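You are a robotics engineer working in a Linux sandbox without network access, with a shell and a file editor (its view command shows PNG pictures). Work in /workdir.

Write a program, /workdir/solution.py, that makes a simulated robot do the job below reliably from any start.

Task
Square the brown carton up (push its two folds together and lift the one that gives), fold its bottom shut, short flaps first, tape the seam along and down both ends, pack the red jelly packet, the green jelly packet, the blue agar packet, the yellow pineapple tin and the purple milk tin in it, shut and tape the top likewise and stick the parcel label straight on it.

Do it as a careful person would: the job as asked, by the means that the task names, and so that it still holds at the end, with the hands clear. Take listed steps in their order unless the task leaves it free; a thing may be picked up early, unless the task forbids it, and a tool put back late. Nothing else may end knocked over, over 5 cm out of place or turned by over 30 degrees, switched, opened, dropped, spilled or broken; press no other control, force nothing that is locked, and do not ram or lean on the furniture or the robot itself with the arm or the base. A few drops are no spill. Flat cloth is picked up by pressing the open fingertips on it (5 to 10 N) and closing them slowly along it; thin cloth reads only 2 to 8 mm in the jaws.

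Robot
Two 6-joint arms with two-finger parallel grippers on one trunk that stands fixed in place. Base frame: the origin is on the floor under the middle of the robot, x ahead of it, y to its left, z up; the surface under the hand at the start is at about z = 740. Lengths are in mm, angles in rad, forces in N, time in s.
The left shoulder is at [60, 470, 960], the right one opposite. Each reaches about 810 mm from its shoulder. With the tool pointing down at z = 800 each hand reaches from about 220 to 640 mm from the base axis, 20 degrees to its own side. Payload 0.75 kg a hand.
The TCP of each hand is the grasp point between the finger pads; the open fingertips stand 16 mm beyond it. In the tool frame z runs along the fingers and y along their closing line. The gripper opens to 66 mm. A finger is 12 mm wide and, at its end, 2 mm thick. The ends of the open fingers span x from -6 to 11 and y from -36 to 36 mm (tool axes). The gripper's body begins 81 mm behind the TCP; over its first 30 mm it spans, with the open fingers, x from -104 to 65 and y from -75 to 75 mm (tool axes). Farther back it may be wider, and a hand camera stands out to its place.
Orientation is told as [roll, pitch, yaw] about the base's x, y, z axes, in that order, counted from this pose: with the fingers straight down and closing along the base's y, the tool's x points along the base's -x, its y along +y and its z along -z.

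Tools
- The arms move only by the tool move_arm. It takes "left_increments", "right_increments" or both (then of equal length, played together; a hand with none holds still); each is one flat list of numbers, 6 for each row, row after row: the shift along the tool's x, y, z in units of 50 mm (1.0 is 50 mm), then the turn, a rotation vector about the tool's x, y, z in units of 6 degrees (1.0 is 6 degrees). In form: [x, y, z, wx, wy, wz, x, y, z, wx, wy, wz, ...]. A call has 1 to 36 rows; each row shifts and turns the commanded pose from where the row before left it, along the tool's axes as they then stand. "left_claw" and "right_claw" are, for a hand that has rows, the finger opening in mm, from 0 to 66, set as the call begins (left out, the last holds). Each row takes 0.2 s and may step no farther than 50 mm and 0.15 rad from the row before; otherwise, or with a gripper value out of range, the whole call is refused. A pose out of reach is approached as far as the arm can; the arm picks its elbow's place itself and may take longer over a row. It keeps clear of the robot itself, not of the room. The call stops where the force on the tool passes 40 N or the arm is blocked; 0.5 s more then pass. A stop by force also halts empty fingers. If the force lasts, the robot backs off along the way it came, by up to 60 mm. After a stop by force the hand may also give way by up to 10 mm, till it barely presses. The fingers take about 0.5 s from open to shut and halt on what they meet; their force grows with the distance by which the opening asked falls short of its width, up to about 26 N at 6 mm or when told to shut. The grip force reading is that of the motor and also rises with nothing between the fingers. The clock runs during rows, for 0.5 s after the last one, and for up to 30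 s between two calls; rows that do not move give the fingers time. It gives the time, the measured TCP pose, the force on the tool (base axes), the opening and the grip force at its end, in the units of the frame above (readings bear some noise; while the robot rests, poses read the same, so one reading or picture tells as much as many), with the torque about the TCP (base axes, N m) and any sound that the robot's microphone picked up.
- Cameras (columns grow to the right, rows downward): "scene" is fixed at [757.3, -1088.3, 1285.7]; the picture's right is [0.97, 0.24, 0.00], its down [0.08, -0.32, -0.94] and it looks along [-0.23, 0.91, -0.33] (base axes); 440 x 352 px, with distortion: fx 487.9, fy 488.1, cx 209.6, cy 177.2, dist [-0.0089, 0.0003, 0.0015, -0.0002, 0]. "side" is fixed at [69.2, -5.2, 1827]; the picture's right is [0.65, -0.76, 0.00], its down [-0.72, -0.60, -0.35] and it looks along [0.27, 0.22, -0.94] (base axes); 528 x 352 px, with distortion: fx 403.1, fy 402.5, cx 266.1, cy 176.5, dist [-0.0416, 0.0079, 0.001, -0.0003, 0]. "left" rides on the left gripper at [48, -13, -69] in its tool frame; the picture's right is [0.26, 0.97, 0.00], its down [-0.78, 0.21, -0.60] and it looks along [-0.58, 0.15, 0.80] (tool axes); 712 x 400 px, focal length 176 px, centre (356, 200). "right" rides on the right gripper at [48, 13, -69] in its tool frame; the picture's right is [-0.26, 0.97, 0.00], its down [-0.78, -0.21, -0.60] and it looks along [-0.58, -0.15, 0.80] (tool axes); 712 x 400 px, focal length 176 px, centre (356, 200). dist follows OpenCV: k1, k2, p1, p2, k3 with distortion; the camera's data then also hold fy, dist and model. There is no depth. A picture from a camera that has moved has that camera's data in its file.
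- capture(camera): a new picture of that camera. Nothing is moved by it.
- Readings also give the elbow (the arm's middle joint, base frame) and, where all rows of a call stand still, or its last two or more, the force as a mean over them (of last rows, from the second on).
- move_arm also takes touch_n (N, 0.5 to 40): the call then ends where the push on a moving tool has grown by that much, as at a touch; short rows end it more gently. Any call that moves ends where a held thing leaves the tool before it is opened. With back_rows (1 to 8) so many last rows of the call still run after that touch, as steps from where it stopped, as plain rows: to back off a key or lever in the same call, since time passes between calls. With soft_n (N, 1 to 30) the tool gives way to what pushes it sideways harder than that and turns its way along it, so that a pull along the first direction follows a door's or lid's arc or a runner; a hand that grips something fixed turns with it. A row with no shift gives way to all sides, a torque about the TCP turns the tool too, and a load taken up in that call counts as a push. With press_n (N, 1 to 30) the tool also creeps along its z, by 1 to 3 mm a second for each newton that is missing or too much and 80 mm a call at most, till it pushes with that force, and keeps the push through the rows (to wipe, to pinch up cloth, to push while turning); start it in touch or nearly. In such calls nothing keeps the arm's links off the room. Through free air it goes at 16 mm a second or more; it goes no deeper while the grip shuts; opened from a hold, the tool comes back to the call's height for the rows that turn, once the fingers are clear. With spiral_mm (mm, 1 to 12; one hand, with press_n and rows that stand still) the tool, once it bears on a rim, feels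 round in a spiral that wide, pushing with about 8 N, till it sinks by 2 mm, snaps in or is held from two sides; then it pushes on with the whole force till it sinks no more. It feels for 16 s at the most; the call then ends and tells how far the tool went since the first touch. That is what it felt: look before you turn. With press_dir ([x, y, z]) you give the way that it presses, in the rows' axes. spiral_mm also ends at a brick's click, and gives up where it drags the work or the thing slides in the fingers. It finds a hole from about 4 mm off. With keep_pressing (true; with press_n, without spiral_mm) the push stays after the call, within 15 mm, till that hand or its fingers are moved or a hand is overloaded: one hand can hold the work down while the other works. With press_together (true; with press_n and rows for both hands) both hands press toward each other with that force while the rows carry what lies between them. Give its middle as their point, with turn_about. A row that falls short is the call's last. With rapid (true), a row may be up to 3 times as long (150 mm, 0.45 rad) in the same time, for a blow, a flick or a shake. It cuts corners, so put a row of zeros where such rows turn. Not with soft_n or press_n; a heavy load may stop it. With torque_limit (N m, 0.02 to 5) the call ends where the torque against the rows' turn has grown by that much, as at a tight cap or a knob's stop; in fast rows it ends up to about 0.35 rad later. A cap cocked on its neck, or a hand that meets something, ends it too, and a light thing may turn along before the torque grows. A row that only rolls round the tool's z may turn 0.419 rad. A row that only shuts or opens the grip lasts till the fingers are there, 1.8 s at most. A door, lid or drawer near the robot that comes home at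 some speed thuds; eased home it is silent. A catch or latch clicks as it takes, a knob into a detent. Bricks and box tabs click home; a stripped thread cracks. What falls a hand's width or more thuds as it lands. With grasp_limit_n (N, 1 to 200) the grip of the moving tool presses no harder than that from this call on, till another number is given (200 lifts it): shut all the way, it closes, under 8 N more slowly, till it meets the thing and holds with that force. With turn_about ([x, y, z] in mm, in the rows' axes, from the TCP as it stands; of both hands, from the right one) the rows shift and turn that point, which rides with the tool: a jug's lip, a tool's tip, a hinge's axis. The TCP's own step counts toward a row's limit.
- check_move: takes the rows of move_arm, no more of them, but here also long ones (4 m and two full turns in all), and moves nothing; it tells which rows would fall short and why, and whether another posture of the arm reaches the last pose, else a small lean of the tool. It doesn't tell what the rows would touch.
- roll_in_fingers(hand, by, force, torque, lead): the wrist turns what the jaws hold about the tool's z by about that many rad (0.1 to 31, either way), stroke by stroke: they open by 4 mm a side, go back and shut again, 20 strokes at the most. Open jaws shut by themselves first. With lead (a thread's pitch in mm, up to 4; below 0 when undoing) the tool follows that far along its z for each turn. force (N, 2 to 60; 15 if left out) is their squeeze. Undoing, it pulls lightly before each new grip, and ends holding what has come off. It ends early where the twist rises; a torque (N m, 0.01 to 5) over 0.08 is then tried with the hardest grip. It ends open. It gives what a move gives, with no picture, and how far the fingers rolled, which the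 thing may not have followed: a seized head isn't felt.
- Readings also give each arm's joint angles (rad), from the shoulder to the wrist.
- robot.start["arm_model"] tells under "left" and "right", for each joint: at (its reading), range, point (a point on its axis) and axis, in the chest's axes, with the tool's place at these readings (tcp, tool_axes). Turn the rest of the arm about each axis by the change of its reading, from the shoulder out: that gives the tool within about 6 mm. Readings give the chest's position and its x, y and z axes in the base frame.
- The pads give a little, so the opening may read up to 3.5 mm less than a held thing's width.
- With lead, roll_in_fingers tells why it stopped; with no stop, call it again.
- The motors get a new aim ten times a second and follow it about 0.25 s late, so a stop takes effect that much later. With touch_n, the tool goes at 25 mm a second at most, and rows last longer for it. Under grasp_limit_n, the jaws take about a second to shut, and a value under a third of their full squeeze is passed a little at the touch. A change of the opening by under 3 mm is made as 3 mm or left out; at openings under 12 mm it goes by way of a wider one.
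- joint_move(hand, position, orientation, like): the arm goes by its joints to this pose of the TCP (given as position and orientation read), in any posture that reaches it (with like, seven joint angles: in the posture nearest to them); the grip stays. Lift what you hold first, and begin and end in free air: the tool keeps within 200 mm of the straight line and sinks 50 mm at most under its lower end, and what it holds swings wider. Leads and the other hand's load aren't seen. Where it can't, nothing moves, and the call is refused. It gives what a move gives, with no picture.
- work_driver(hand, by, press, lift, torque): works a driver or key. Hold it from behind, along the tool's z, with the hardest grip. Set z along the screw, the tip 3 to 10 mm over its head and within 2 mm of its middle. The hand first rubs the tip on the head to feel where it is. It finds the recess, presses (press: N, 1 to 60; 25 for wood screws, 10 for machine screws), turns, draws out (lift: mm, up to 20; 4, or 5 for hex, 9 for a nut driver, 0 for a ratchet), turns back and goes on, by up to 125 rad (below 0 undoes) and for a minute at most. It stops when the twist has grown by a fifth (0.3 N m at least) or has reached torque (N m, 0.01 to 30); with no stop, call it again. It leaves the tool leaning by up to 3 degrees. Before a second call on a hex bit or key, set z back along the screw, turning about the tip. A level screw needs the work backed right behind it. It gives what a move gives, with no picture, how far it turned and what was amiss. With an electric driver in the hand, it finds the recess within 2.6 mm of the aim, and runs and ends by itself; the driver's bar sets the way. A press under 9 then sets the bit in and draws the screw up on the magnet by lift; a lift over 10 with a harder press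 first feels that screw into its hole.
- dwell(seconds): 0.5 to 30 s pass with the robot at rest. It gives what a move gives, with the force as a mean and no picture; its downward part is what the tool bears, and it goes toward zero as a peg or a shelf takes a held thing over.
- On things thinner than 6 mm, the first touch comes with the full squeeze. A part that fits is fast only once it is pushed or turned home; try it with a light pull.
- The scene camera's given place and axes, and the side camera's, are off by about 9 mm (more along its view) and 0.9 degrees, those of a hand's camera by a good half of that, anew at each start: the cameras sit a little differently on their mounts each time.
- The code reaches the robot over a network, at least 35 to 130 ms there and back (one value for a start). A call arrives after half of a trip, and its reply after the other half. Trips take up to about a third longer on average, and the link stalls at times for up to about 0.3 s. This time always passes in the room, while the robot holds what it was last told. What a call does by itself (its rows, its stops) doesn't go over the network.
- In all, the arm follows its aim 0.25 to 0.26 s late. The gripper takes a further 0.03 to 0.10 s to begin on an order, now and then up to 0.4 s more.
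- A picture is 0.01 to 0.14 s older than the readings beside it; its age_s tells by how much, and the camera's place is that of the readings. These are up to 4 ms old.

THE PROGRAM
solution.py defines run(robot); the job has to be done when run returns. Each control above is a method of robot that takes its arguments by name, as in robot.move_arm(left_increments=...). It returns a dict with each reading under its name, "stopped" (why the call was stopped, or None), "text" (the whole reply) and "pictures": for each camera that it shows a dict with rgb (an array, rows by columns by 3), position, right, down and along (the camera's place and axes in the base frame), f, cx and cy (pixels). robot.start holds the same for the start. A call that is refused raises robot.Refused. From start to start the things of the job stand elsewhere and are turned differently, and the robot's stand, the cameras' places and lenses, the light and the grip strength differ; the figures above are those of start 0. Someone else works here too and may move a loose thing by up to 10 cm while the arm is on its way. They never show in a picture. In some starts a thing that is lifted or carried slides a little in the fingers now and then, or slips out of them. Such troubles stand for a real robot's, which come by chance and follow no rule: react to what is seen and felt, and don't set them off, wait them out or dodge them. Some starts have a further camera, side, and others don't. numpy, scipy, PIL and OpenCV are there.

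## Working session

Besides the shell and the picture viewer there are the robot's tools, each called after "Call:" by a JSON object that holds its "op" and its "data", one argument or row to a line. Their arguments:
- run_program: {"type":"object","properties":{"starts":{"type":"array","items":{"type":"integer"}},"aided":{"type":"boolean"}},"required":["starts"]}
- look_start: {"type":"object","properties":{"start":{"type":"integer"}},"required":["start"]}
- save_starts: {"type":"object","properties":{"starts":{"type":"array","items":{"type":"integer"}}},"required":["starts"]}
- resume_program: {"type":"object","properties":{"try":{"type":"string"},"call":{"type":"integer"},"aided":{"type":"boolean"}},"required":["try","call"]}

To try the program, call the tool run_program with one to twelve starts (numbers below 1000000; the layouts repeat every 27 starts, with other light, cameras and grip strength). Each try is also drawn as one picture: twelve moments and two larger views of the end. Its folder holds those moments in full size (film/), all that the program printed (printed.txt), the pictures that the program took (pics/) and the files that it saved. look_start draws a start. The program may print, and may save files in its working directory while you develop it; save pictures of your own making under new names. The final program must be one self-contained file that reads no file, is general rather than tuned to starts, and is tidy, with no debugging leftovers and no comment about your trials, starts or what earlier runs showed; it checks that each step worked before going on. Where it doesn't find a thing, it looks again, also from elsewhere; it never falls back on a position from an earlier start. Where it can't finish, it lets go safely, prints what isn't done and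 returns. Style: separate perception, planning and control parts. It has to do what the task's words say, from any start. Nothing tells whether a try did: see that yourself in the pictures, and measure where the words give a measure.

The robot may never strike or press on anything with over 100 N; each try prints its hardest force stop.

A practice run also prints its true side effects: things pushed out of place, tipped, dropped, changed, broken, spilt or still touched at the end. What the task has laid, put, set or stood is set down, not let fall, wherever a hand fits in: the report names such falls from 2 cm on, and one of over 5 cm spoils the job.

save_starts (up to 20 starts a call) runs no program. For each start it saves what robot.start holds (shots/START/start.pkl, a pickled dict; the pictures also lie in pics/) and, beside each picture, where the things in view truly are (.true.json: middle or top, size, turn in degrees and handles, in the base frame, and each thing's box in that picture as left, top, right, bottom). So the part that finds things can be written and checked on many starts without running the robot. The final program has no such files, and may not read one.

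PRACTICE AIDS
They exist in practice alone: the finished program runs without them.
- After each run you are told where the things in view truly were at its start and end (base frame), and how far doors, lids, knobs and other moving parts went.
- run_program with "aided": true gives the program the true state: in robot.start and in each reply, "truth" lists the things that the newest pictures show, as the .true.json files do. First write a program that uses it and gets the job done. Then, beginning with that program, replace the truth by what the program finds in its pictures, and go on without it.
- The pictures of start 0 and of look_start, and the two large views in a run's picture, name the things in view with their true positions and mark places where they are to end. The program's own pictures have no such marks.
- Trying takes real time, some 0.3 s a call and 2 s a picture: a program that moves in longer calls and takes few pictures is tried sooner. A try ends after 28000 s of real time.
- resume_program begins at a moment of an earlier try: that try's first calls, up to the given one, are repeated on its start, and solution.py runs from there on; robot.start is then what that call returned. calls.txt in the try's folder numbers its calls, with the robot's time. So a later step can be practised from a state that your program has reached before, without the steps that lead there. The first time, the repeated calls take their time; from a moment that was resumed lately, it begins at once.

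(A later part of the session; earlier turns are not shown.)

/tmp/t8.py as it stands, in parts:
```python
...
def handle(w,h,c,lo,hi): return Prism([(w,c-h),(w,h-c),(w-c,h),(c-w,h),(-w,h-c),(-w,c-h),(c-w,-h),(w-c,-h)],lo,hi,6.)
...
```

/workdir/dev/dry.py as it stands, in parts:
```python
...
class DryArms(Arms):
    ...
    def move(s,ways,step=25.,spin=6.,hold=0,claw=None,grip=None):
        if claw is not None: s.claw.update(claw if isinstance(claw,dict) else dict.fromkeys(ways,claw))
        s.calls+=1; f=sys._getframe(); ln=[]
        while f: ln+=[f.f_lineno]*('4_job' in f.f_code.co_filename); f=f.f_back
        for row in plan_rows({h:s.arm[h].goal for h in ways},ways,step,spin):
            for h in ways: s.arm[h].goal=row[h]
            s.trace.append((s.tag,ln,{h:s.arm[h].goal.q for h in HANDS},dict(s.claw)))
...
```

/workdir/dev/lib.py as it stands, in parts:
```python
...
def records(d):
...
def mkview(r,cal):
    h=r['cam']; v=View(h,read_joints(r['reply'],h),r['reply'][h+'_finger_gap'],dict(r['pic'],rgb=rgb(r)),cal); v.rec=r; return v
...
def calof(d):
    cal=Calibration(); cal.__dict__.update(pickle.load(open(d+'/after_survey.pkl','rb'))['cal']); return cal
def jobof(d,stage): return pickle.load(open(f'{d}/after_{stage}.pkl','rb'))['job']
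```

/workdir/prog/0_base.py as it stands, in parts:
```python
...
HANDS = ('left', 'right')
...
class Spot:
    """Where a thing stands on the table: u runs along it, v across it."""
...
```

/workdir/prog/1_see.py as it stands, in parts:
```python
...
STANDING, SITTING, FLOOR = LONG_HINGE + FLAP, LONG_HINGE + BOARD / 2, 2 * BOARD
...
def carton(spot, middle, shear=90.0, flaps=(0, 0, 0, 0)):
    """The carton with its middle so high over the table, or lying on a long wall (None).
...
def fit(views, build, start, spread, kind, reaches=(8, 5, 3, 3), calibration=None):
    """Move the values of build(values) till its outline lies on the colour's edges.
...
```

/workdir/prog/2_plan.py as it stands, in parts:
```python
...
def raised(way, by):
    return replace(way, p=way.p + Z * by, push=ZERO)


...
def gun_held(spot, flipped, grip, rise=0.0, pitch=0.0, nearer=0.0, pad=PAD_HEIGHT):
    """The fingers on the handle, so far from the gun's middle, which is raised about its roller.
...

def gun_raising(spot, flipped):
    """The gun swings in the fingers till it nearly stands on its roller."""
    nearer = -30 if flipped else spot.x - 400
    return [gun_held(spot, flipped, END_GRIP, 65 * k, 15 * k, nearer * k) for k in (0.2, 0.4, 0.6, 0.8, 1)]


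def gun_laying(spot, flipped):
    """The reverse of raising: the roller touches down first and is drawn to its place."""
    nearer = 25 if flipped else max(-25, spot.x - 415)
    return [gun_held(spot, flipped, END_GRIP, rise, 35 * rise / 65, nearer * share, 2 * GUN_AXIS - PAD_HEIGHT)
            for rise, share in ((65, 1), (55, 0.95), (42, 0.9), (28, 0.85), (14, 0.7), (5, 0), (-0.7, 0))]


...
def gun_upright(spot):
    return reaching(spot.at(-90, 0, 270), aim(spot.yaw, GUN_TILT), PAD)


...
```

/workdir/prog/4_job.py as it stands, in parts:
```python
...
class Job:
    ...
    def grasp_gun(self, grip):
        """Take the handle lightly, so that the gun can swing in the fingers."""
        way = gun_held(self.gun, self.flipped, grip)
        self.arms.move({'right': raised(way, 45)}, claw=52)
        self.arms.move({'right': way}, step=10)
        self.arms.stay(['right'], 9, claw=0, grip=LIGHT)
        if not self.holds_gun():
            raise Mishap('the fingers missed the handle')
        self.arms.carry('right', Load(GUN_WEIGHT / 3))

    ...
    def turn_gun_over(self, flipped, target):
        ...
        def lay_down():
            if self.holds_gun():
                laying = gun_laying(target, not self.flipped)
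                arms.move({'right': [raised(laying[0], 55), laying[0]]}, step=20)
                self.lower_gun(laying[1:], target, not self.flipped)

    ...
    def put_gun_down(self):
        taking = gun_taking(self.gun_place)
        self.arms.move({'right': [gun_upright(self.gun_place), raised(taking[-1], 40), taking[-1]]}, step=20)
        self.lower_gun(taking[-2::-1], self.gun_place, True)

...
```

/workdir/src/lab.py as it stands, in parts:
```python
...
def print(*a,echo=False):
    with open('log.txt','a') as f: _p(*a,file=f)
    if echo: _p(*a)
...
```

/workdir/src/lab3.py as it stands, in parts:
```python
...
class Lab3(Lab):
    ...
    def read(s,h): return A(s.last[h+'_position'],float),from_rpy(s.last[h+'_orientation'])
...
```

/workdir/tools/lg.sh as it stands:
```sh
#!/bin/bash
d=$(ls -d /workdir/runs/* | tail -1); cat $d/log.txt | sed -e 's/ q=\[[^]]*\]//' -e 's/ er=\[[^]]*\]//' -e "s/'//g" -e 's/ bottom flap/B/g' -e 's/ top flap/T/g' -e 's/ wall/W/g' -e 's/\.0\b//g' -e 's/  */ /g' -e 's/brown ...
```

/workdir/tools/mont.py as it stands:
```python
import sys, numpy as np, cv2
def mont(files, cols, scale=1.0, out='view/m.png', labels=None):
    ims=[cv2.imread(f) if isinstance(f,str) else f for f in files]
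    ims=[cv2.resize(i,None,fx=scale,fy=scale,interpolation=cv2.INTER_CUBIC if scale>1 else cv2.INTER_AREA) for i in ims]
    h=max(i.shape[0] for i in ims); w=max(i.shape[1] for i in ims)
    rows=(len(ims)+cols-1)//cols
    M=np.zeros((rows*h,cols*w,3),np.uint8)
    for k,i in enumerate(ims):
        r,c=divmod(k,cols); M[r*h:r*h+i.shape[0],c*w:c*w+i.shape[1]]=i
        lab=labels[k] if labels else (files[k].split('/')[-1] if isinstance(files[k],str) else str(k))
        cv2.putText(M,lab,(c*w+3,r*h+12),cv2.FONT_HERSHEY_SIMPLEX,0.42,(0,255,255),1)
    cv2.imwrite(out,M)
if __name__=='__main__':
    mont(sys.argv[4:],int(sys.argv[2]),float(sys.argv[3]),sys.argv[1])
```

```bash
cd /workdir && cat prog/1_see.py | sed -n 360,680p; cat dev/laystat.py; cat dev/lg.sh
```

```text
    score = (inside[:, :-6] + inside[:, 1:-5] - inside[:, 5:-1] - inside[:, 6:]) / 2
    score += 0.3 * (inside[:, 2:-4] - inside[:, 4:-2])
    score[barred[:, :-6] | barred[:, 6:]] = 0
    best = (score * (1 - 0.4 * np.abs(offsets[3:-3]) / reach)).argmax(1)
    rows = np.arange(len(best))
    near = line[rows[:, None], best[:, None] + np.arange(7)]
    colours = np.stack([view.sample(view.rgb[..., c], near) for c in range(3)], axis=-1)
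    colours = np.concatenate([colours, np.full((len(best), 7, 1), 14.0)], axis=-1)
    pure = colours[:, [0, 6]]
    mix = np.linalg.solve(pure @ pure.transpose(0, 2, 1) + 1e-3 * np.eye(2), pure @ colours.transpose(0, 2, 1))
    share = np.clip(mix[:, 0] / np.maximum(mix.sum(1), 0.05), 0, 1)
    shift = offsets[3:-3][best] - 2.5 + share[:, 1:6].sum(1)
    hidden = barred[:, reach:reach + 7].any(1)
    return shift, ramp(score[rows, best], 0.3, 0.8), hidden


def pixel_gradient(view, points, direction):
    """How the pixel of each point moves along its direction as the point moves."""
    seen = (points - view.p) @ view.R
    depth = seen[:, 2:]
    return (view.f * np.c_[direction, -(direction * seen[:, :2]).sum(1) / depth[:, 0]] / depth) @ view.R.T


@dataclass
class Fit:
    values: np.ndarray
    spread: np.ndarray
    match: float
    count: int

    @property
    def spot(self):
        return Spot(*self.values[:3])


def fit(views, build, start, spread, kind, reaches=(8, 5, 3, 3), calibration=None):
    """Move the values of build(values) till its outline lies on the colour's edges.

    With a calibration, that is fitted too. match is the share of the outline that is found.
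    """
    start, n = np.array(start, float), len(start)
    values = start.copy()
    prior = np.r_[spread, CALIBRATION_SPREAD, CALIBRATION_SPREAD] if calibration else np.array(spread, float)
    for reach in reaches:
        model = build(values)
        nudged = [build(values + 0.05 * e) for e in np.eye(n)]
        systems, seen = [], 0
        for view in views:
            outline = outline_of(view, model)
            if len(outline.part) < 3:
                continue
            shift, clear, hidden = find_edges(view, outline, kind, reach)
            seen += (~hidden | (clear > 0)).sum()
            points = outline.points(model)
            gradient = pixel_gradient(view, points, outline.outward)
            by_camera = -np.c_[gradient, np.cross(points - view.p, gradient)]
            J = np.zeros((len(points), len(prior)))
            for i, other in enumerate(nudged):
                J[:, i] = (gradient * (outline.points(other) - points)).sum(1) / 0.05
            if calibration:
                first = n + 12 * HANDS.index(view.hand)
                J[:, first:first + 12] = by_camera @ view.twist_by_calibration()
            systems.append((J * prior, by_camera * VIEW_SPREAD, shift, clear))
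        gone = np.r_[values - start, *calibration.values.values()] if calibration else values - start
        change, covariance, errors = solve_robustly(systems, gone / prior, max(0.6, reach / 5))
        change *= prior
        values += change[:n]
        if calibration:
            for i, hand in enumerate(HANDS):
                calibration.values[hand] += change[n + 12 * i:n + 12 * i + 12]
            for view in views:
                view.place()
    found = int((errors < 1.5).sum())
    return Fit(values, (np.sqrt(np.diag(covariance)) * prior)[:n], found / max(seen, 1), found)


def solve_robustly(systems, gone, scale):
    """Least squares that lets strays go and lets each camera lie a little off its place."""
    errors = [np.zeros(len(system[2])) for system in systems]
    for width in (8 * scale, 3 * scale, 1.5 * scale, scale, scale):
        H, g, kept = np.eye(len(gone)), -gone, []
        for (J, C, shift, clear), error in zip(systems, errors):
            weight = clear / (1 + (error / width) ** 2) ** 2 / (1.3 * scale) ** 2
            Jw, Cw = J.T * weight, C.T * weight
            own = np.linalg.solve(Cw @ C + np.eye(6), Cw)
            H = H + Jw @ J - Jw @ C @ (own @ J)
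            g = g + Jw @ shift - Jw @ C @ (own @ shift)
            kept.append(own)
        change = np.linalg.solve(H, g)
        errors = [left - C @ (own @ left) for (J, C, shift, _), own in zip(systems, kept)
                  for left in [shift - J @ change]]
    errors = [np.where(system[3] > 0, np.abs(error), 99) for system, error in zip(systems, errors)]
    return change, np.linalg.inv(H), np.concatenate(errors + [[]])


# ---- Finding things --------------------------------------------------------------------

CELL, SEARCH_RADIUS = 2.0, 160.0


def plan_of(views, kind, height, near=None):
    """The colour on a level plane, from -0.5 to 0.5, and 0 where no view shows it."""
    reach = SEARCH_RADIUS + 180
    xs, ys = ((200, 760), (-760, 760)) if near is None else ((c - reach, c + reach) for c in (near.x, near.y))
    x, y = np.meshgrid(np.arange(*xs, CELL), np.arange(*ys, CELL))
    points = np.stack([x, y, np.full_like(x, TABLE + height)], -1)
    total, weights = np.zeros((2, *x.shape))
    for view in views:
        value, shown = view.colour_at(kind, points)
        weight = shown * max(view.p[2] - TABLE - height, 1) ** 1.5 / np.linalg.norm(points - view.p, axis=-1) ** 2.5
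        total += (value - 0.5) * weight
        weights += weight
    return points, (total / np.maximum(weights, 1e-12)).astype(np.float32)


def footprint(model):
    """A model at the origin, seen from above, as a pattern: plus inside, minus around it."""
    coloured = [piece for piece in model if piece[0].coloured]
    size = max(np.linalg.norm((shape.points @ R.T + p)[:, :2], axis=1).max() for shape, R, p in coloured)
    steps = CELL * np.arange(-(size // CELL) - 8, size // CELL + 9)
    x, y = np.meshgrid(steps, steps)
    rays = np.c_[x.ravel(), y.ravel(), np.full(x.size, -1e5)]
    inside = (depth_of(coloured, Z * (TABLE + 1e5), rays) < np.inf).reshape(x.shape).astype(np.uint8)
    around = cv2.dilate(inside, cv2.getStructuringElement(cv2.MORPH_ELLIPSE, (15, 15))) - inside
    return (inside / inside.sum() - around / around.sum()).astype(np.float32)


def likely_spots(views, build, kind, height, near=None, yaws=range(-180, 180, 10), avoid=None):
    """Where the model's footprint fits the colour best: up to three spots, the likeliest first."""
    points, plan = plan_of(views, kind, height, near)
    pattern = footprint(build(Spot(0, 0, 0)))
    middle = (len(pattern) // 2,) * 2
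    scores = np.array([cv2.filter2D(plan, -1, cv2.warpAffine(pattern, cv2.getRotationMatrix2D(middle, -yaw, 1),
                                                             pattern.shape), borderType=cv2.BORDER_CONSTANT)
                       for yaw in yaws])
    best = scores.max(0)

    def within(spot, radius):
        return np.hypot(points[..., 0] - spot.x, points[..., 1] - spot.y) < radius
    if near:
        best[~within(near, SEARCH_RADIUS)] = 0
    if avoid:
        best[within(avoid, 170)] = 0
    spots, least = [], max(0.15, 0.6 * best.max())
    while len(spots) < 3 and best.max() > least:
        cell = np.unravel_index(best.argmax(), best.shape)
        spots.append(Spot(*points[cell][:2], yaws[scores[:, cell[0], cell[1]].argmax()]))
        best[within(spots[-1], 30)] = 0
    return spots


def best_fit(views, build, guesses, spread, kind, reaches=(12, 8, 5, 3, 3), least=0.6):
    """The best of the fits that begin at these guesses, or None where none is convincing."""
    fits = [fit(views, build, guess, spread, kind, reaches) for guess in guesses]
    fits = [f for f in fits if f.match >= least and f.count >= 20 and f.spread[:2].max() < 4]
    return max(fits, key=lambda f: f.match * f.count ** 0.2, default=None)


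@dataclass(frozen=True)
class Sought:
    """A thing on the table: its model at a spot, its colour and the height of its top."""
    name: str
    build: Callable
    kind: str
    height: float
    yaws: range = range(-90, 90, 6)

    def guess(self, views, near=None, avoid=None):
        return likely_spots(views, self.build, self.kind, self.height, near, self.yaws, avoid)

    def find(self, views, near):
        found = best_fit(views, lambda v: self.build(Spot(*v)), map(astuple, self.guess(views, near)),
                         (10, 10, 10), self.kind, (7, 5, 3, 3))
        return found and found.spot


def sought_gun(flipped):
    return Sought('tape gun', lambda spot: lying_gun(spot, flipped), 'gun', GUN_AXIS + 15)


def sought_good(good, floor=0.0):
    shapes = good.shapes()
    return Sought(good.name, lambda spot: standing(shapes, spot, floor), good.kind, floor + good.height,
                  range(1) if good.lid else range(-180, 0, 10))


def sought_label(height=FEEDER, yaws=range(-48, 49, 6)):
    return Sought('label', lambda spot: standing(LABEL, spot, height), 'label', height, yaws)


SOUGHT_CARTON = Sought('carton', lambda spot: carton(spot, None, 2.0), 'card', 8, range(-180, 0, 6))


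def find_good(views, good, near):
    """A packet's colour leaves out a pale stripe, which may run along either side."""
    sought = sought_good(good)
    spot = sought.find(views, near)
    if spot is None or good.lid:
        return spot
    turned = spot.shifted(v=0.29 * good.width, yaw=180)

    def paleness(s):
        stripe = np.array([s.at(u, v * good.width, good.height) for u in range(-28, 29, 4) for v in (-0.42, -0.3)])
        return sum(np.median(view.colour_at('pale', stripe)[0]) for view in views)
    if paleness(turned) > paleness(spot):
        spot = fit(views, lambda v: sought.build(Spot(*v)), astuple(turned), (5, 5, 5), good.kind, (4, 3, 3)).spot
    return replace(spot, yaw=wrap(spot.yaw, -90, 180))


def find_gun(views, near, flipped):
    """The gun's spot and whether it lies flipped: unflipped, it shows its hub beyond the handle."""
    for state in (False, True):
        spot = sought_gun(state).find(views, near.shifted(u=GUN_SWAP * (flipped - state)))
        if spot:
            unflipped = spot.shifted(u=GUN_SWAP * state)
            if coloured_at(views, 'hub', unflipped.at(*HUB, GUN_AXIS + 26), 22) > 0.6:
                return unflipped, False
            if state and spot.at(-HUB[0], HUB[1])[0] > TABLE_EDGE:
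                return spot, True
    return None


def coloured_at(views, kind, point, radius):
    """What share of a level ring round a point has the colour."""
    ring = np.array([point + radius * vec(cos(a), sin(a), 0) for a in range(0, 360, 20)])
    values = np.concatenate([value[shown] for value, shown in (view.colour_at(kind, ring) for view in views)])
    return (values > 0.5).mean() if len(values) else 0.0


def find_hold(views, tool):
    found = best_fit(views, lambda v: Hold(*v).model(tool), [astuple(USUAL_HOLD)], (8, 10, 10), 'gun',
                     (20, 12, 8, 5, 3, 3), 0.5)
    return found and Hold(*found.values)


def calibrate(views, calibration):
    """Fit the arms' and the cameras' errors to the flat carton; gives its spot, or None."""
    for hand in HANDS:
        calibration.values[hand][:] = 0
    for view in views:
        view.place()
    for hand in HANDS:
        calibration.tint[hand], calibration.light[hand] = measure_tint([v for v in views if v.hand == hand])
    for spot in SOUGHT_CARTON.guess(views)[:1]:
        found = fit(views, lambda v: SOUGHT_CARTON.build(Spot(*v)), astuple(spot), (30, 30, 10),
                    'card', (30, 24, 16, 10, 6, 4, 3, 3), calibration=calibration)
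        if found.match > 0.75:
            return found.spot
    return None


def find_lying(views, near, shear):
    """The carton on a long wall: values are that wall's spot and the shear."""
    guesses = [(*astuple(near), guess) for guess in (shear, 80, 55, 25)]
    guesses += [(*astuple(spot), 2) for spot in SOUGHT_CARTON.guess(views, near)[:1]]
    return best_fit(views, lambda v: carton(Spot(*v[:3]), None, v[3]), guesses, (20, 20, 10, 15), 'card',
                    (24, 16, 10, 6, 4, 3), 0.7)


def find_box(views, guess, middle, flaps, kind='card'):
    """The opened carton near a guess: values are its spot, its shear and its upper flaps' angles."""
    def build(v):
        return carton(Spot(*v[:3]), middle, v[3], v[4:])

    def search(spots, least):
        return best_fit(views, build, [(*astuple(spot), 90, *flaps) for spot in spots],
                        (20, 20, 10, 8, *[12] * 4), kind, (24, 16, 10, 6, 4, 3), least)
    around = [guess.shifted(50 * cos(a), 50 * sin(a), 15 * cos(3 * a)) for a in range(0, 360, 60)]
    return search([guess], 0.76) or search([guess.shifted(yaw=a) for a in (0, -20, 20)] + around, 0.66)


# ---- Telling whether a step has worked -------------------------------------------------

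def shows_in_box(views, good, spot):
    """Whether a solid patch of the good's colour lies within the box's walls."""
    cells = np.array([[spot.at(u, v, FLOOR + good.height) for u in range(-100, 101, 4)] for v in range(-70, 71, 4)])
    patches = (((value > 0.7) & shown).astype(np.uint8) for value, shown in
               (view.colour_at(good.kind, cells) for view in views))
    return any(cv2.morphologyEx(patch, cv2.MORPH_OPEN, np.ones((3, 3), np.uint8)).sum() > 28 for patch in patches)


def stands_out(views, here, beside, normal):
    """Whether a face has another colour at some of its points than beside them."""
    for view in views:
        pixels = [view.project(np.array(points)) for points in (here, beside)]
        pixels = [p[view.shows(p)] for p in pixels]
        if unit(view.p - here[0]) @ normal > 0.2 and min(map(len, pixels)) > 3:
            a, b = (np.log(np.median(view.rgb[tuple(np.rint(p).astype(int).T[::-1])], axis=0) + 3) for p in pixels)
            if np.linalg.norm(a - b) > 0.12:
                return True
    return False


def shows_tape(views, spot, top):
    """Whether the middle of a level face has the tape's colour."""
    points = np.array([spot.at(u, v, top) for u in range(-60, 61, 10) for v in (-10, 10)])
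    tape = np.concatenate([value[shown] for value, shown in (view.colour_at('tape', points) for view in views)])
    return (tape > 0.5).sum() > len(tape) / 2


def seam_is_taped(views, spot, top):
    """Whether tape lies on both long flaps, all along the seam."""
    def patch(u, vs):
        return [spot.at(u + du, v, top) for du in range(-15, 16, 5) for v in vs]
    return all(stands_out(views, patch(u, (side * 6, side * 10)), patch(u, (side * 46, side * 54)), Z)
               for u in (-80, -40, 0, 40, 80) for side in (-1, 1))


def ends_are_taped(views, spot, top):
    def patch(end, vs):
        return [spot.at(end * HALF_LENGTH, v, top - under) for under in range(14, 29, 2) for v in vs]
    return all(stands_out(views, patch(end, (-10, 0, 10)), patch(end, (-54, -44, 44, 54)), end * spot.U)
               for end in (-1, 1))
import re,glob,sys,numpy as np
for d in sorted(sum([glob.glob(f'/workdir/runs/{int(r):03d}_*') for r in sys.argv[1:]],[])):
    L=[l for l in open(d+'/log.txt').read().split('\n') if l.startswith('#')]; out=[]
    for i,l in enumerate(L[:-3]):
        g=re.match(r'#\d+ (\w+) r \[(.*?)\] e\[(.*?)\] F\[(.*?)\] g(\d+)/(\d+)',l); h=re.match(r'#\d+ (\w+) r \[(.*?)\] e\[(.*?)\] F\[(.*?)\] g(\d+)/(\d+)',L[i+1])
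        if g and h and int(g[6])>22 and int(h[6])<18 and int(g[5])>15:
            out.append(f"{g[1][:5]} z{g[3].split()[2]} F{g[4].split()[2]} g{g[5]}/{g[6]} > z{h[3].split()[2]} F{h[4].split()[2]}")
    print(d[-3:],' | '.join(out))
#!/bin/bash
# lg.sh run [start] [stage pattern]
for d in /workdir/runs/$(printf %03d $1)_start${2:-*}; do echo "== ${d##*/}"; awk -v p="${3:-.}" '/^#/{on=($2~p)} on||/^TROUBLE/' $d/log.txt | sed -E 's/^(#[0-9]+) [a-z_0-9]+ /\1 /; s/ +$//' | cut -c1-${W:-175}; done
```

```bash
cd /workdir && python3 dev/laystat.py 102; cat dev/harness.py; W=200 dev/lg.sh 102 184 'tape1' | tail -32
```

```text
166 park_ z3 F10 g22/32 > z3 F4
167 park_ z7 F19 g22/32 > z-1 F4 | tape1 z2 F0 g22/32 > z2 F3 | tape2 z3 F0 g22/32 > z3 F4 | retur z1 F0 g22/32 > z3 F8
169 park_ z4 F10 g22/25 > z0 F3 | tape1 z3 F4 g22/23 > z-1 F4 | retur z1 F0 g22/25 > z3 F13
172 park_ z0 F-1 g22/31 > z3 F4 | tape1 z11 F8 g22/29 > z2 F3 | tape2 z3 F1 g22/30 > z-1 F3 | retur z2 F-1 g22/31 > z2 F10
178 park_ z3 F9 g22/33 > z2 F7 | tape1 z3 F1 g22/32 > z2 F4 | tape2 z3 F0 g22/32 > z1 F4 | retur z4 F0 g22/32 > z3 F9
179 park_ z0 F7 g22/33 > z0 F3 | tape1 z2 F2 g22/31 > z0 F4 | tape2 z0 F0 g22/32 > z0 F2 | retur z1 F0 g22/32 > z4 F12
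180 park_ z9 F21 g22/26 > z2 F4 | tape1 z4 F3 g22/24 > z1 F3 | tape2 z1 F2 g22/26 > z0 F4 | retur z2 F0 g22/25 > z6 F12
181 park_ z4 F11 g22/32 > z3 F3 | tape1 z1 F0 g22/32 > z-1 F3 | tape2 z3 F-1 g22/32 > z1 F4 | retur z3 F0 g22/32 > z2 F6
184 park_ z7 F15 g22/31 > z2 F4 | tape1 z4 F0 g22/30 > z2 F3 | tape2 z12 F10 g34/31 > z94 F-1 | retur z3 F0 g22/30 > z3 F14
185 park_ z10 F24 g22/33 > z2 F4 | tape1 z8 F9 g22/32 > z1 F4
186 park_ z8 F20 g22/33 > z2 F3 | tape1 z3 F0 g22/32 > z1 F4 | tape2 z2 F0 g22/33 > z0 F4 | retur z3 F-1 g22/32 > z3 F9
187 park_ z7 F18 g22/30 > z2 F4 | tape1 z9 F7 g22/30 > z9 F9 | tape1 z3 F4 g22/30 > z2 F5 | tape2 z7 F6 g22/30 > z1 F3 | retur z1 F0 g22/29 > z3 F11

# ---------------------------------------------------------------- development harness
import os, pickle, glob, time, builtins
np.set_printoptions(precision=1, suppress=True, linewidth=220)
def log(*a):
    if os.getcwd().startswith('/workdir/runs'):
        with open('log.txt', 'a') as f: builtins.print(*a, file=f)
    else: builtins.print(*a)
class Spy:
    def __init__(s, robot, n=0):
        s.r = robot; s.start = robot.start; s.n = n; s.Refused = robot.Refused; s.last = robot.start
        s.truth = {t['name']: t for t in robot.start.get('truth', [])}; s.seen = dict(s.truth); s.tag = ''; s.pic = 0
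    def __getattr__(s, name):
        def call(**k):
            r = getattr(s.r, name)(**k); s.n += 1
            if name == 'capture':
                s.seen = {t['name']: t for t in r.get('truth', [])}; s.truth.update(s.seen)
                c = k['camera']; p = r['pictures'][c]
                with open('views.pkl', 'ab') as f:
                    pickle.dump(dict(n=s.n, cam=c, tag=s.tag, seen=s.seen, reply={a: b for a, b in s.last.items() if a not in ('pictures', 'truth', 'text', 'arm_model')}, pic={a: b for a, b in p.items() if a != 'rgb'}), f)
            else: s.last = r
            return r
        return call
_move = Arms.move
def _logged(s, ways, *a, **k):
    err = None
    try: _move(s, ways, *a, **k)
    except Stopped as e: err = e
    r = s.reply; out = []
    for h in ways:
        P = s.pose(h); w = ways[h][-1] if isinstance(ways[h], list) else ways[h]
        out.append(f"{h[0]} {np.round(P.p).astype(int)} e{np.round(P.p - w.p).astype(int)} F{np.round(r[h + '_force']).astype(int)} g{r[h + '_finger_gap']:.0f}/{r[h + '_finger_force']:.0f}")
    log(f"#{s.robot.n} {s.robot.tag}", ' | '.join(out).replace('[ ', '[').replace('  ', ' ').replace('  ', ' '), r.get('heard') or '', 'STOP ' + str(err)[:110] if err else '')
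    if err: raise err
Arms.move = _logged
def fmt(x):
    if isinstance(x, Spot): return '(%.0f,%.0f,%.0f)' % astuple(x)
    if isinstance(x, Fit): return f'{np.round(x.values).astype(int)} m{x.match:.2f} n{x.count} s{x.spread[:3].max():.1f}'
    return str(x)
_bf = best_fit
def best_fit(views, build, guesses, spread, kind, *a, **k):
    f = _bf(views, build, guesses, spread, kind, *a, **k); log('   fit', kind, fmt(f)); return f
WATCH = None
def carton_truth(T):
    t = T.get('brown carton') or dict(centre='', yaw=0, tilt='')
    g = lambda n: '%.0f' % T[n]['now'] if n in T else '?'
    return f"{t['centre']} y{t['yaw']:.0f} t{t['tilt']} sh {g('brown carton right wall')} " + ' '.join(e[0] + ':' + ','.join(g(f'brown carton {w} {e} flap') for w in ('front', 'right', 'back', 'left')) for e in ('bottom', 'top'))
def peek(R, cam='scene'):
    R.capture(camera=cam); T = R.seen
    log('      T', carton_truth(T) if 'gun' not in R.tag else '', *[f"{n}{t['centre']} y{t['yaw']} t{t['tilt']}" for n, t in T.items() if WATCH and any(w in n for w in WATCH) and 'centre' in t and 'yaw' in t])
PEEK = set()
_mv = Arms.move
def _peeking(s, *a, **k):
    try: _mv(s, *a, **k)
    finally:
        if s.robot.tag in PEEK: peek(s.robot)
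Arms.move = _peeking
_lg = Job.let_go
def _let_go(s):
    import sys; log('   LETGO', repr(sys.exc_info()[1])[:100]); _lg(s)
Job.let_go = _let_go
def _watch(name):
    f = globals()[name]
    def g(*a, **k):
        r = f(*a, **k)
        if not r if name != 'shows_tape' else r: log('   CHECK', name, r)
        return r
    globals()[name] = g
for _n in 'shows_in_box seam_is_taped ends_are_taped shows_tape fit_to_tape'.split(): _watch(_n)
def fingerprint(r): return np.r_[r['time'], r['left_position'], r['right_position']]
def develop(robot, stages, resume=None):
    R = Spy(robot); job = Job(R)
    if robot.start['time'] > 0:
        best = None
        for f in sorted(glob.glob('/workdir/runs/*/after_*.pkl'))[-400:]:
            st = pickle.load(open(f, 'rb'))
            if 'print' in st: d = np.abs(st['print'] - fingerprint(robot.start)).sum()
            else:
                try: d = 0.3 + abs(float(open(os.path.dirname(f) + '/calls.txt').readlines()[st['n'] - 1].split()[1]) - robot.start['time'])
                except Exception: continue
            if best is None or d < best[0]: best = (d, f, st)
        d, f, state = best; done = f.split('after_')[1][:-4]; log('RESUMED', f[14:], round(d, 2))
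        if d > 2: print('NO MATCH', d); return
        if done in stages: stages = stages[stages.index(done) + 1:]
        R.n = state['n']; job.calibration.__dict__.update(state['cal'])
        for k, v in state['job'].items(): setattr(job, k, thaw(v))
        for h in HANDS:
            a = job.arms.arm[h]; a.command, q, push, a.drag, load = state['arm'][h]; a.goal = Row(q, push); a.load = Load(*load)
    for name in stages:
        R.tag = name
        try: getattr(job, name.rstrip('12'))()
        except Trouble as e:
            log('TROUBLE', name, repr(e)); print('TROUBLE', name, repr(e)); peek(R); return job
        log('DONE', name, R.n, carton_truth(R.truth)); print(name, R.n, end='; ')
        pickle.dump(dict(n=R.n, print=fingerprint(R.last), cal=job.calibration.__dict__, job={k: freeze(v) for k, v in job.__dict__.items() if k not in ('arms', 'calibration', 'views', 'set_down')},
                         arm={h: (a.command, a.goal.q, a.goal.push, a.drag, astuple(a.load)) for h, a in job.arms.arm.items()}), open(f'after_{name}.pkl', 'wb'))
    return job
def freeze(v):
    if isinstance(v, Box): return ('Box', (freeze(v.spot), v.middle))
    if isinstance(v, (Spot, Good, Hold)): return (type(v).__name__, astuple(v))
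    if isinstance(v, dict): return ('dict', [(freeze(a), freeze(b)) for a, b in v.items()])
    return ('raw', v)
def thaw(v):
    if v[0] == 'Box': return Box(thaw(v[1][0]), v[1][1])
    return v[1] if v[0] == 'raw' else {thaw(a): thaw(b) for a, b in v[1]} if v[0] == 'dict' else globals()[v[0]](*v[1])
#144 r [526 -631 771] e[0 -1 -2] F[1 0 4] g22/12
#145 r [457 -634 914] e[0 -2 -2] F[9 -4 -4] g22/11
#146 r [457 -634 915] e[0 -2 -2] F[8 -3 -3] g22/30
#147 r [394 -635 947] e[0 -2 -4] F[8 -4 -4] g22/30
#148 r [398 -244 1017] e[0 -2 2] F[-7 -1 -5] g22/30
#149 l [359 -22 1077] e[-1 1 3] F[-5 6 -1] g66/0
   fit gun [52 46 39] m0.91 n99 s0.9
#151 l [366 119 1074] e[0 1 0] F[7 -8 1] g66/0
   fit card [404   0 -47  87  51  86  53  84] m0.95 n253 s0.8
#153 l [420 -15 1007] e[-2 0 -1] F[-6 7 -2] g66/0
#154 l [429 -9 923] e[-1 1 0] F[-6 4 19] g66/0
#155 r [291 125 1057] e[2 -3 2] F[-2 -15 -7] g22/30
#156 r [314 111 1055] e[20 -11 2] F[-6 -6 -6] g24/31
#157 r [339 76 1135] e[2 0 -1] F[6 17 1] g22/31 rip, rip
#158 r [339 72 1131] e[1 -3 4] F[3 9 13] g22/31 rip
#159 r [360 50 1131] e[4 -6 4] F[1 8 13] g22/30 rip
#160 l [480 96 1010] e[1 0 1] F[11 -5 -2] g66/0
#162 r [561 -167 1081] e[ 6 -10 -7] F[-9 -1 0] g23/30 rip
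#163 l [379 37 936] e[1 1 1] F[0 0 2] g66/0
#164 l [377 38 925] e[0 2 2] F[2 0 28] g66/0
#166 r [609 -216 957] e[-1 0 -1] F[5 -6 1] g22/31
#167 r [549 -149 1044] e[1 1 4] F[14 0 -4] g22/31
#168 r [493 -234 1153] e[3 -1 1] F[10 3 -1] g22/31 snap
#169 l [378 36 981] e[1 0 1] F[0 0 -5] g66/0
#170 r [414 -631 955] e[2 -2 4] F[1 0 0] g22/30
#171 r [544 -632 775] e[-1 -3 2] F[-10 3 3] g22/13
#172 r [547 -631 774] e[2 -2 1] F[-9 3 2] g55/0
#173 r [546 -630 835] e[1 -1 2] F[1 0 -5] g55/0
#174 l [368 116 1028] e[2 0 0] F[2 -2 -5] g66/0 | r [367 -117 1029] e[0 0 1] F[8 7 1] g66/0
   fit taped card [404   1 -47  87  89  91  87  91] m0.89 n319 s0.5
#177 l [295 171 1016] e[1 0 0] F[5 -6 1] g66/0 | r [461 -180 1018] e[2 -1 2] F[-8 -2 -2] g66/0
DONE tape1 179 [347.0, -46.0, 861.0] y-48 t90 sh 87 b:90,98,90,95 t:2,-0,-0,0
```

```bash
cd /workdir && W=200 dev/lg.sh 102 184 'tape2' | head -48; W=200 dev/lg.sh 102 187 'tape1' | head -60 | grep -n "r \[" | sed -n 14,26p
```

```text
== 102_start184
#313 r [579 -632 857] e[-1 -3 -2] F[3 -1 2] g66/0
   fit gun None
   fit gun [ 480 -634    1] m0.96 n64 s0.8
#315 r [540 -636 818] e[0 -3 0] F[12 -4 -2] g54/0
#316 r [540 -635 772] e[-1 -1 -1] F[3 0 3] g51/0
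#317 r [539 -633 771] e[-1 1 -2] F[-3 1 3] g22/12
#318 r [470 -637 913] e[-1 -2 -3] F[9 -4 -4] g22/11
#319 r [469 -636 914] e[-1 -2 -3] F[10 -4 -3] g22/31
#320 r [407 -636 947] e[-1 0 -4] F[8 -4 -4] g22/30
#321 r [397 -243 1017] e[-1 -1 2] F[-5 -2 -5] g22/30
#322 l [360 -24 1076] e[0 -1 2] F[-5 6 -1] g66/0
   fit gun [51 47 38] m0.93 n100 s0.9
#324 l [367 136 999] e[0 0 -2] F[6 -7 -1] g66/0
   fit card [405  17 -50  92  51  89  53  85] m0.99 n235 s0.7
#326 l [421 1 934] e[-1 -1 0] F[-7 7 -1] g66/0
#327 l [429 6 849] e[0 0 0] F[-4 3 20] g66/0
#328 r [300 151 985] e[4 -1 4] F[-3 -13 -5] g22/30
#329 r [317 138 980] e[15 -8 0] F[-6 1 -3] g24/31 rip
#330 r [343 97 1062] e[0 -1 0] F[5 17 -3] g22/30 rip, snap, rip, rip
#331 r [342 96 1057] e[-1 -2 4] F[2 6 14] g22/30 rip
#332 r [365 71 1057] e[5 -6 3] F[1 9 10] g22/29 rip
#333 l [486 108 935] e[1 -1 0] F[11 -4 -2] g66/0
#335 r [553 -154 1008] e[4 -9 -6] F[-9 -2 2] g23/31 rip
#336 l [380 55 862] e[0 0 0] F[1 0 3] g66/0
#337 l [378 56 850] e[-1 1 1] F[0 2 28] g66/0
#339 r [597 -205 880] e[-4 2 -4] F[-5 -7 2] g22/31 snap, rip
#340 r [541 -137 969] e[-2 1 3] F[12 0 -6] g22/31 rip
#341 r [482 -221 1077] e[2 -2 -2] F[9 4 -5] g22/31 snap
#342 l [380 53 908] e[1 -1 1] F[0 -1 -6] g66/0
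#343 r [417 -635 963] e[5 -6 12] F[1 -1 10] g34/31
#344 r [517 -630 867] e[-28 -1 94] F[-4 2 -1] g22/0  STOP stopped in row 10 (right hand): the held thing left the tool; the commanded pose is now the measured one
   LETGO Stopped('stopped in row 10 (right hand): the held thing left the tool; the commanded pose is now the
#345 l [373 87 1028] e[0 -1 -2] F[0 -1 -4] g66/0
#346 r [516 -630 1061] e[0 1 -4] F[-11 4 -5] g0/23
#347 r [412 -630 950] e[0 -1 -1] F[1 0 4] g0/24
#348 r [542 -629 769] e[-3 0 -4] F[-9 3 2] g0/24
#349 r [545 -629 768] e[0 0 -5] F[1 -1 2] g55/0
#350 r [544 -628 829] e[-1 1 -4] F[1 0 -5] g55/0
#351 l [374 87 1032] e[1 0 2] F[3 -2 -2] g66/0 | r [544 -628 831] e[-1 1 -2] F[0 -1 -4] g66/0
#352 l [365 121 1061] e[0 -1 -4] F[6 -6 1] g66/0
#354 r [545 -628 1000] e[0 1 0] F[-6 2 -4] g66/0
#356 l [366 134 953] e[-1 0 0] F[0 1 4] g66/0 | r [365 -99 954] e[-2 1 0] F[0 0 2] g66/0
   fit taped card [404  20 -50  93  88  90  86  93] m0.93 n298 s0.4
#359 l [297 193 942] e[0 0 -1] F[5 -5 -1] g66/0 | r [458 -163 942] e[2 -1 0] F[-8 -4 -1] g66/0
DONE tape2 361 [462.0, 74.0, 787.0] y-50 t90 sh 87 b:90,90,90,90 t:90,90,90,90
22:#126 l [349 18 1101] e[-4 1 -2] F[2 -4 0] g66/0 | r [548 -619 839] e[3 0 6] F[4 -1 -5] g66/0
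24:#129 r [545 -618 998] e[0 1 -2] F[2 -1 -3] g66/0
25:#131 l [365 118 1028] e[2 2 1] F[-4 5 -1] g66/0 | r [363 -117 1025] e[0 0 -2] F[-5 -4 -2] g66/0
27:#134 l [289 167 1017] e[1 0 1] F[6 -6 1] g66/0 | r [459 -179 1016] e[0 -2 0] F[-9 -4 -3] g66/0
29:#137 l [302 138 1097] e[0 1 2] F[-4 5 -4] g66/0 | r [462 -143 1095] e[0 2 -1] F[-10 -4 -5] g66/0
31:#140 r [580 -621 859] e[0 -2 0] F[2 0 4] g66/0
34:#142 r [536 -621 820] e[0 -1 2] F[11 -4 -3] g52/0
35:#143 r [536 -621 774] e[0 0 1] F[2 0 3] g51/0
36:#144 r [536 -621 772] e[0 0 -1] F[1 -1 4] g22/12
37:#145 r [468 -622 915] e[1 -1 -2] F[10 -4 -4] g22/11
38:#146 r [467 -622 915] e[0 0 -2] F[9 -3 -2] g22/29
39:#147 r [403 -623 947] e[0 -1 -4] F[7 -4 -5] g22/29
40:#148 r [398 -243 1015] e[0 -1 0] F[-7 0 -5] g22/29
```

```bash
cd /workdir && python3 - <<'E'
import re
def sub(f, a, b):
    s = open(f).read(); assert s.count(a) == 1, (f, a, s.count(a)); open(f, 'w').write(s.replace(a, b))
P, J, S = 'prog/2_plan.py', 'prog/4_job.py', 'prog/1_see.py'
sub(P, '''def gun_raising(spot, flipped):''', '''def to_handle(spot, flipped, grip):
    """Down well clear of the gun's side plate, then along the handle."""
    clear = gun_held(spot, flipped, max(grip, 74))
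    return [raised(clear, 45), clear, gun_held(spot, flipped, grip)]


def gun_raising(spot, flipped):''')
sub(J, '''        way = gun_held(self.gun, self.flipped, grip)
        self.arms.move({'right': raised(way, 45)}, claw=52)
        self.arms.move({'right': way}, step=10)
''', '''        ways = to_handle(self.gun, self.flipped, grip)
        self.arms.move({'right': ways[0]}, claw=52)
        self.arms.move({'right': ways[1:]}, step=10)
''')
sub(J, '''                arms.move({'right': [raised(laying[0], 55), laying[0]]}, step=20)
''', '''                touch = raised(laying[0], 0 if self.flipped else 6)
                arms.move({'right': [raised(touch, 55), touch]}, step=20)
''')
sub(J, '''        self.arms.move({'right': [gun_upright(self.gun_place), raised(taking[-1], 40), taking[-1]]}, step=20)
''', '''        self.arms.move({'right': [gun_upright(self.gun_place), raised(taking[-1], 40), raised(taking[-1], 4)]}, step=20)
''')
sub(P, "(5, 0), (-0.7, 0))]", "(5, 0), (-0.4, 0))]")
E
cat dev/lib.py | head -70; grep -n "fit card" runs/102_start166/log.txt | head; W=150 dev/lg.sh 102 166 fold_bottom
```

```text
import sys,glob,json,pickle,time
for f in sorted(glob.glob('/workdir/prog/[0-9]_*.py')): exec(compile(open(f).read(),f,'exec'))
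np.set_printoptions(precision=2,suppress=True,linewidth=220)
sys.path.insert(0,'/workdir/tools')
from mont import mont
def rdir(r,s='*'): return sorted(glob.glob(f'/workdir/runs/{r:03d}_start{s}'))[0]
def records(d):
    f=open(d+'/views.pkl','rb'); out=[]
    while True:
        try: out.append(pickle.load(f))
        except EOFError: break
    for cam in ('left','right','scene','side'):
        rs=[r for r in out if r['cam']==cam]; fs=sorted(glob.glob(f'{d}/pics/*_{cam}.png'),key=lambda f:int(f.split('/')[-1].split('_')[0]))
        for r,f in zip(rs[::-1],fs[::-1]): r['file']=f
    return out
def rgb(r): return cv2.imread(r['file'])[:,:,::-1].copy()
def mkview(r,cal):
    h=r['cam']; v=View(h,read_joints(r['reply'],h),r['reply'][h+'_finger_gap'],dict(r['pic'],rgb=rgb(r)),cal); v.rec=r; return v
def alltruth(recs):
    T={}
    for r in recs[::-1]: T.update(r['seen'])
    return T
def draw(view,model,kind=None,k=2,reach=3,crop=None):
    im=cv2.resize(view.rgb[:,:,::-1].astype(np.uint8),None,fx=k,fy=k,interpolation=cv2.INTER_CUBIC)
    o=outline_of(view,model)
    cl=find_edges(view,o,kind,reach) if kind and len(o.part) else None
    for i,u in enumerate(o.pixels):
        c=(255,0,0) if cl is None or cl[2][i] else (0,255,0) if cl[1][i]>0 and abs(cl[0][i])<1.5 else (0,0,255)
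        cv2.circle(im,tuple(np.rint((u+.5)*k*16-8).astype(int).tolist()),14,c,-1,cv2.LINE_AA,4)
    return im[:250*k] if crop is None else im[crop[1]*k:crop[3]*k,crop[0]*k:crop[2]*k]
SETS=[(74,7)]+[(75,s) for s in (42,56,64,72,48,79)]
def calof(d):
    cal=Calibration(); cal.__dict__.update(pickle.load(open(d+'/after_survey.pkl','rb'))['cal']); return cal
def jobof(d,stage): return pickle.load(open(f'{d}/after_{stage}.pkl','rb'))['job']
32:   fit card [482 -22 -81   2] m0.99 n291 s0.4
38:   fit card [437 -70 -90   2] m1.00 n303 s0.4
52:   fit card [468 -83 -90  67] m0.89 n252 s0.5
68:   fit card [404  -1 -47  90   1   0   1   0] m0.82 n315 s0.5
76:   fit card None
77:   fit card [398 -48 -30  88   0  89  -1  80] m0.78 n291 s0.5
86:   fit card None
87:   fit card None
89:   fit card None
90:   fit card None
== 102_start166
#93 l [301 117 1009] e[0 1 -1] F[-3 7 -3] g66/0 | r [514 -114 1011] e[2 -1 1] F[-10 -8 -4] g66/0
#94 l [352 90 897] e[5 3 3] F[ 8 -10 3] g66/1 | r [516 -79 930] e[29 -14 37] F[10 1 28] g65/0
#95 l [348 89 898] e[0 2 4] F[-2 4 0] g6/14 | r [494 -56 931] e[8 9 38] F[1 1 26] g0/0
#96 l [347 89 898] e[0 2 4] F[0 1 0] g50/0 | r [507 -71 931] e[21 -6 37] F[6 1 26] g49/0
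#97 l [324 91 1015] e[-1 1 1] F[0 -1 -3] g50/0 | r [491 -86 1014] e[3 1 -1] F[12 10 2] g50/0
#98 l [367 116 1104] e[1 0 1] F[7 -6 4] g66/0 | r [368 -118 1101] e[1 0 -1] F[7 7 4] g66/0
   fit card None
   fit card [398 -48 -30  88   0  89  -1  80] m0.78 n291 s0.5
#101 l [431 61 1019] e[1 1 0] F[-7 5 -2] g4/0 | r [368 -157 1019] e[1 0 0] F[8 4 0] g5/0
#102 l [447 51 976] e[0 1 1] F[-7 5 0] g4/0 | r [350 -147 975] e[1 -1 -1] F[-1 -1 2] g5/0
#103 l [477 47 964] e[68 66 41] F[0 1 -3] g4/0 | r [381 -105 957] e[-7 -28 33] F[4 3 -1] g5/0  STOP stopped in row 14 (left hand): the arm was blocked
   LETGO Stopped('stopped in row 14 (left hand): the arm was blocked (hand on something outside); the command
#104 l [496 67 965] e[19 20 0] F[10 1 1] g65/0 | r [384 -111 954] e[3 -6 -2] F[1 -2 -1] g66/0
#105 l [468 80 1001] e[-3 -2 1] F[9 -7 -1] g66/0
#107 r [380 -142 1000] e[-1 -2 0] F[0 1 -4] g66/0
#109 l [360 68 1071] e[-1 0 1] F[-5 5 -3] g66/0 | r [361 -165 1071] e[0 0 0] F[-5 -4 -2] g66/0
   fit card None
   fit card None
#112 l [372 37 1150] e[1 0 -1] F[-7 8 -8] g66/0 | r [371 -134 1151] e[1 0 1] F[-5 -5 -5] g66/0
   fit card None
   fit card None
#115 l [334 151 1075] e[0 1 -1] F[6 -5 3] g66/0 | r [333 -246 1075] e[-1 1 -1] F[6 4 4] g66/0
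   fit card None
   fit card [425 -19 -11  87  47  85   2  83] m0.80 n304 s0.5
#118 l [424 94 1023] e[1 -1 3] F[-7 5 -1] g5/0 | r [425 -131 1020] e[-1 1 0] F[-5 -3 -1] g5/0
#119 l [444 89 978] e[1 -2 2] F[-3 2 2] g5/0 | r [407 -129 977] e[1 0 1] F[1 0 4] g5/0
#120 l [479 77 927] e[50 64 4] F[2 0 -2] g5/0 | r [453 -103 929] e[32 -53 6] F[7 3 -2] g5/0  STOP stopped in row 18 (left hand): the arm was blocked (
   LETGO Stopped('stopped in row 18 (left hand): the arm was blocked (hand on something outside); the command
#121 l [482 80 927] e[3 3 -1] F[8 -3 -2] g66/0 | r [454 -106 928] e[1 -3 -2] F[5 1 -2] g66/0
#122 r [449 -137 1000] e[-2 -1 0] F[1 0 -4] g66/0
#124 l [474 110 1004] e[-1 0 4] F[0 -2 -5] g66/0
#126 l [385 95 1072] e[-2 -3 1] F[-5 4 -2] g66/0 | r [388 -135 1073] e[2 1 2] F[-3 -3 -2] g66/0
   fit card None
   fit card None
#129 l [398 66 1153] e[1 -1 3] F[-8 8 -6] g66/0 | r [398 -106 1152] e[1 -2 2] F[-7 -7 -6] g66/0
   fit card None
   fit card None
#132 l [362 179 1075] e[2 -1 -1] F[7 -4 3] g66/0 | r [360 -216 1078] e[-1 1 2] F[7 4 4] g66/0
   fit card [425 -16  -5  87   2  85   4  85] m0.86 n355 s0.5
#135 l [414 96 1020] e[1 0 0] F[-7 5 0] g4/0 | r [438 -128 1022] e[2 1 2] F[-8 -3 -1] g4/0
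#136 l [432 95 977] e[-1 0 2] F[-4 3 0] g4/0 | r [417 -127 974] e[1 0 -1] F[7 4 0] g4/0
#137 l [478 76 918] e[51 60 -5] F[1 -1 -3] g4/0 | r [462 -104 918] e[39 -56 -5] F[1 1 -2] g4/0  STOP stopped in row 20 (left hand): the arm was blocke
   LETGO Stopped('stopped in row 20 (left hand): the arm was blocked (hand on something outside); the command
#138 l [480 79 917] e[2 3 -1] F[4 -2 -2] g66/0 | r [465 -108 918] e[3 -3 0] F[3 1 0] g66/0
#139 r [459 -138 999] e[-1 0 -1] F[1 0 -5] g66/0
#141 l [474 110 999] e[0 1 -1] F[1 -1 -4] g66/0
#143 l [385 99 1072] e[-2 -2 1] F[-6 5 -3] g66/0 | r [388 -134 1074] e[1 -1 3] F[-6 -5 -4] g66/0
   fit card None
   fit card None
#146 l [396 69 1151] e[-1 -1 1] F[-7 7 -6] g66/0 | r [398 -102 1152] e[1 0 2] F[-6 -6 -6] g66/0
   fit card None
   fit card None
#149 l [361 183 1076] e[1 0 0] F[6 -5 2] g66/0 | r [360 -214 1076] e[0 0 0] F[7 5 4] g66/0
   fit card [402 -12  -5  87  40  84   1  85] m0.77 n334 s0.5
TROUBLE fold_bottom Trouble('the long flaps do not fold')
      T [391.0, -86.0, 861.0] y-4 t90 sh ? b:1,19,1,94 t:-0,?,1,? red jelly packet[306.0, 181.0, 755.0] y-79.0 t0 green jelly packet[397.0, 225.0, 755
```

```bash
cd /workdir && cat > /tmp/t1.py <<'E'
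exec(open('/workdir/dev/lib.py').read())
import itertools
for d in sorted(glob.glob('/workdir/runs/102_*')):
    cal=calof(d); recs=[r for r in records(d) if r['tag']=='fold_bottom' and r['cam'] in HANDS][:2]
    views=[mkview(r,cal) for r in recs]
    sp=thaw=jobof(d,'stand_up')['box']; spot=Spot(*sp[1][0][1])
    if d.endswith('166'): spot=Spot(398,-48,-30)
    out=[]
    for a,b in itertools.product((90,10),repeat=2):
        f=fit(views,lambda v: carton(Spot(*v[:3]),STANDING,v[3],v[4:]),(*astuple(spot),90,0,a,0,b),(20,20,10,8,*[12]*4),'card',(24,16,10,6,4,3))
        out.append(f'{f.values[5]:.0f},{f.values[7]:.0f} m{f.match:.2f} n{f.count} S{f.match*f.count**.2:.2f}')
    print(d[-3:],' | '.join(out))
E
time python3 /tmp/t1.py
```

```text
166 89,80 m0.78 n289 S2.41 | 83,28 m0.69 n271 S2.13 | 20,82 m0.93 n323 S2.96 | 20,12 m0.80 n281 S2.46
167 98,96 m0.88 n403 S2.91 | 93,18 m0.83 n348 S2.68 | 5,97 m0.81 n338 S2.61 | 3,18 m0.77 n301 S2.42
169 93,92 m0.85 n329 S2.71 | 93,18 m0.83 n286 S2.56 | 7,92 m0.78 n286 S2.42 | 7,18 m0.74 n242 S2.23
172 93,96 m0.90 n340 S2.89 | 93,13 m0.87 n293 S2.72 | 15,96 m0.82 n292 S2.55 | 10,25 m0.83 n239 S2.48
178 97,93 m0.89 n308 S2.81 | 97,19 m0.88 n269 S2.69 | 15,93 m0.86 n280 S2.65 | 12,19 m0.80 n230 S2.38
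179 92,94 m0.89 n330 S2.84 | 91,18 m0.86 n283 S2.66 | 7,94 m0.82 n284 S2.53 | 6,19 m0.78 n238 S2.34
180 100,93 m0.89 n327 S2.84 | 100,21 m0.87 n282 S2.68 | 28,93 m0.81 n283 S2.51 | 13,21 m0.78 n238 S2.32
181 92,88 m0.90 n369 S2.94 | 93,21 m0.88 n329 S2.80 | 1,89 m0.72 n286 S2.24 | -0,20 m0.69 n251 S2.08
184 93,94 m0.87 n322 S2.77 | 92,17 m0.85 n278 S2.63 | 21,94 m0.82 n289 S2.54 | 21,17 m0.80 n245 S2.40
185 94,93 m0.90 n336 S2.89 | 94,20 m0.86 n288 S2.68 | 16,93 m0.83 n287 S2.59 | 16,20 m0.78 n239 S2.33
186 99,97 m0.84 n375 S2.74 | 99,15 m0.81 n332 S2.60 | 16,97 m0.79 n333 S2.52 | 15,15 m0.74 n285 S2.30
187 97,96 m0.86 n350 S2.77 | 97,17 m0.86 n297 S2.69 | 13,96 m0.79 n306 S2.48 | 12,17 m0.79 n252 S2.38
real	0m7.491s
user	0m7.137s
sys	0m0.203s
```

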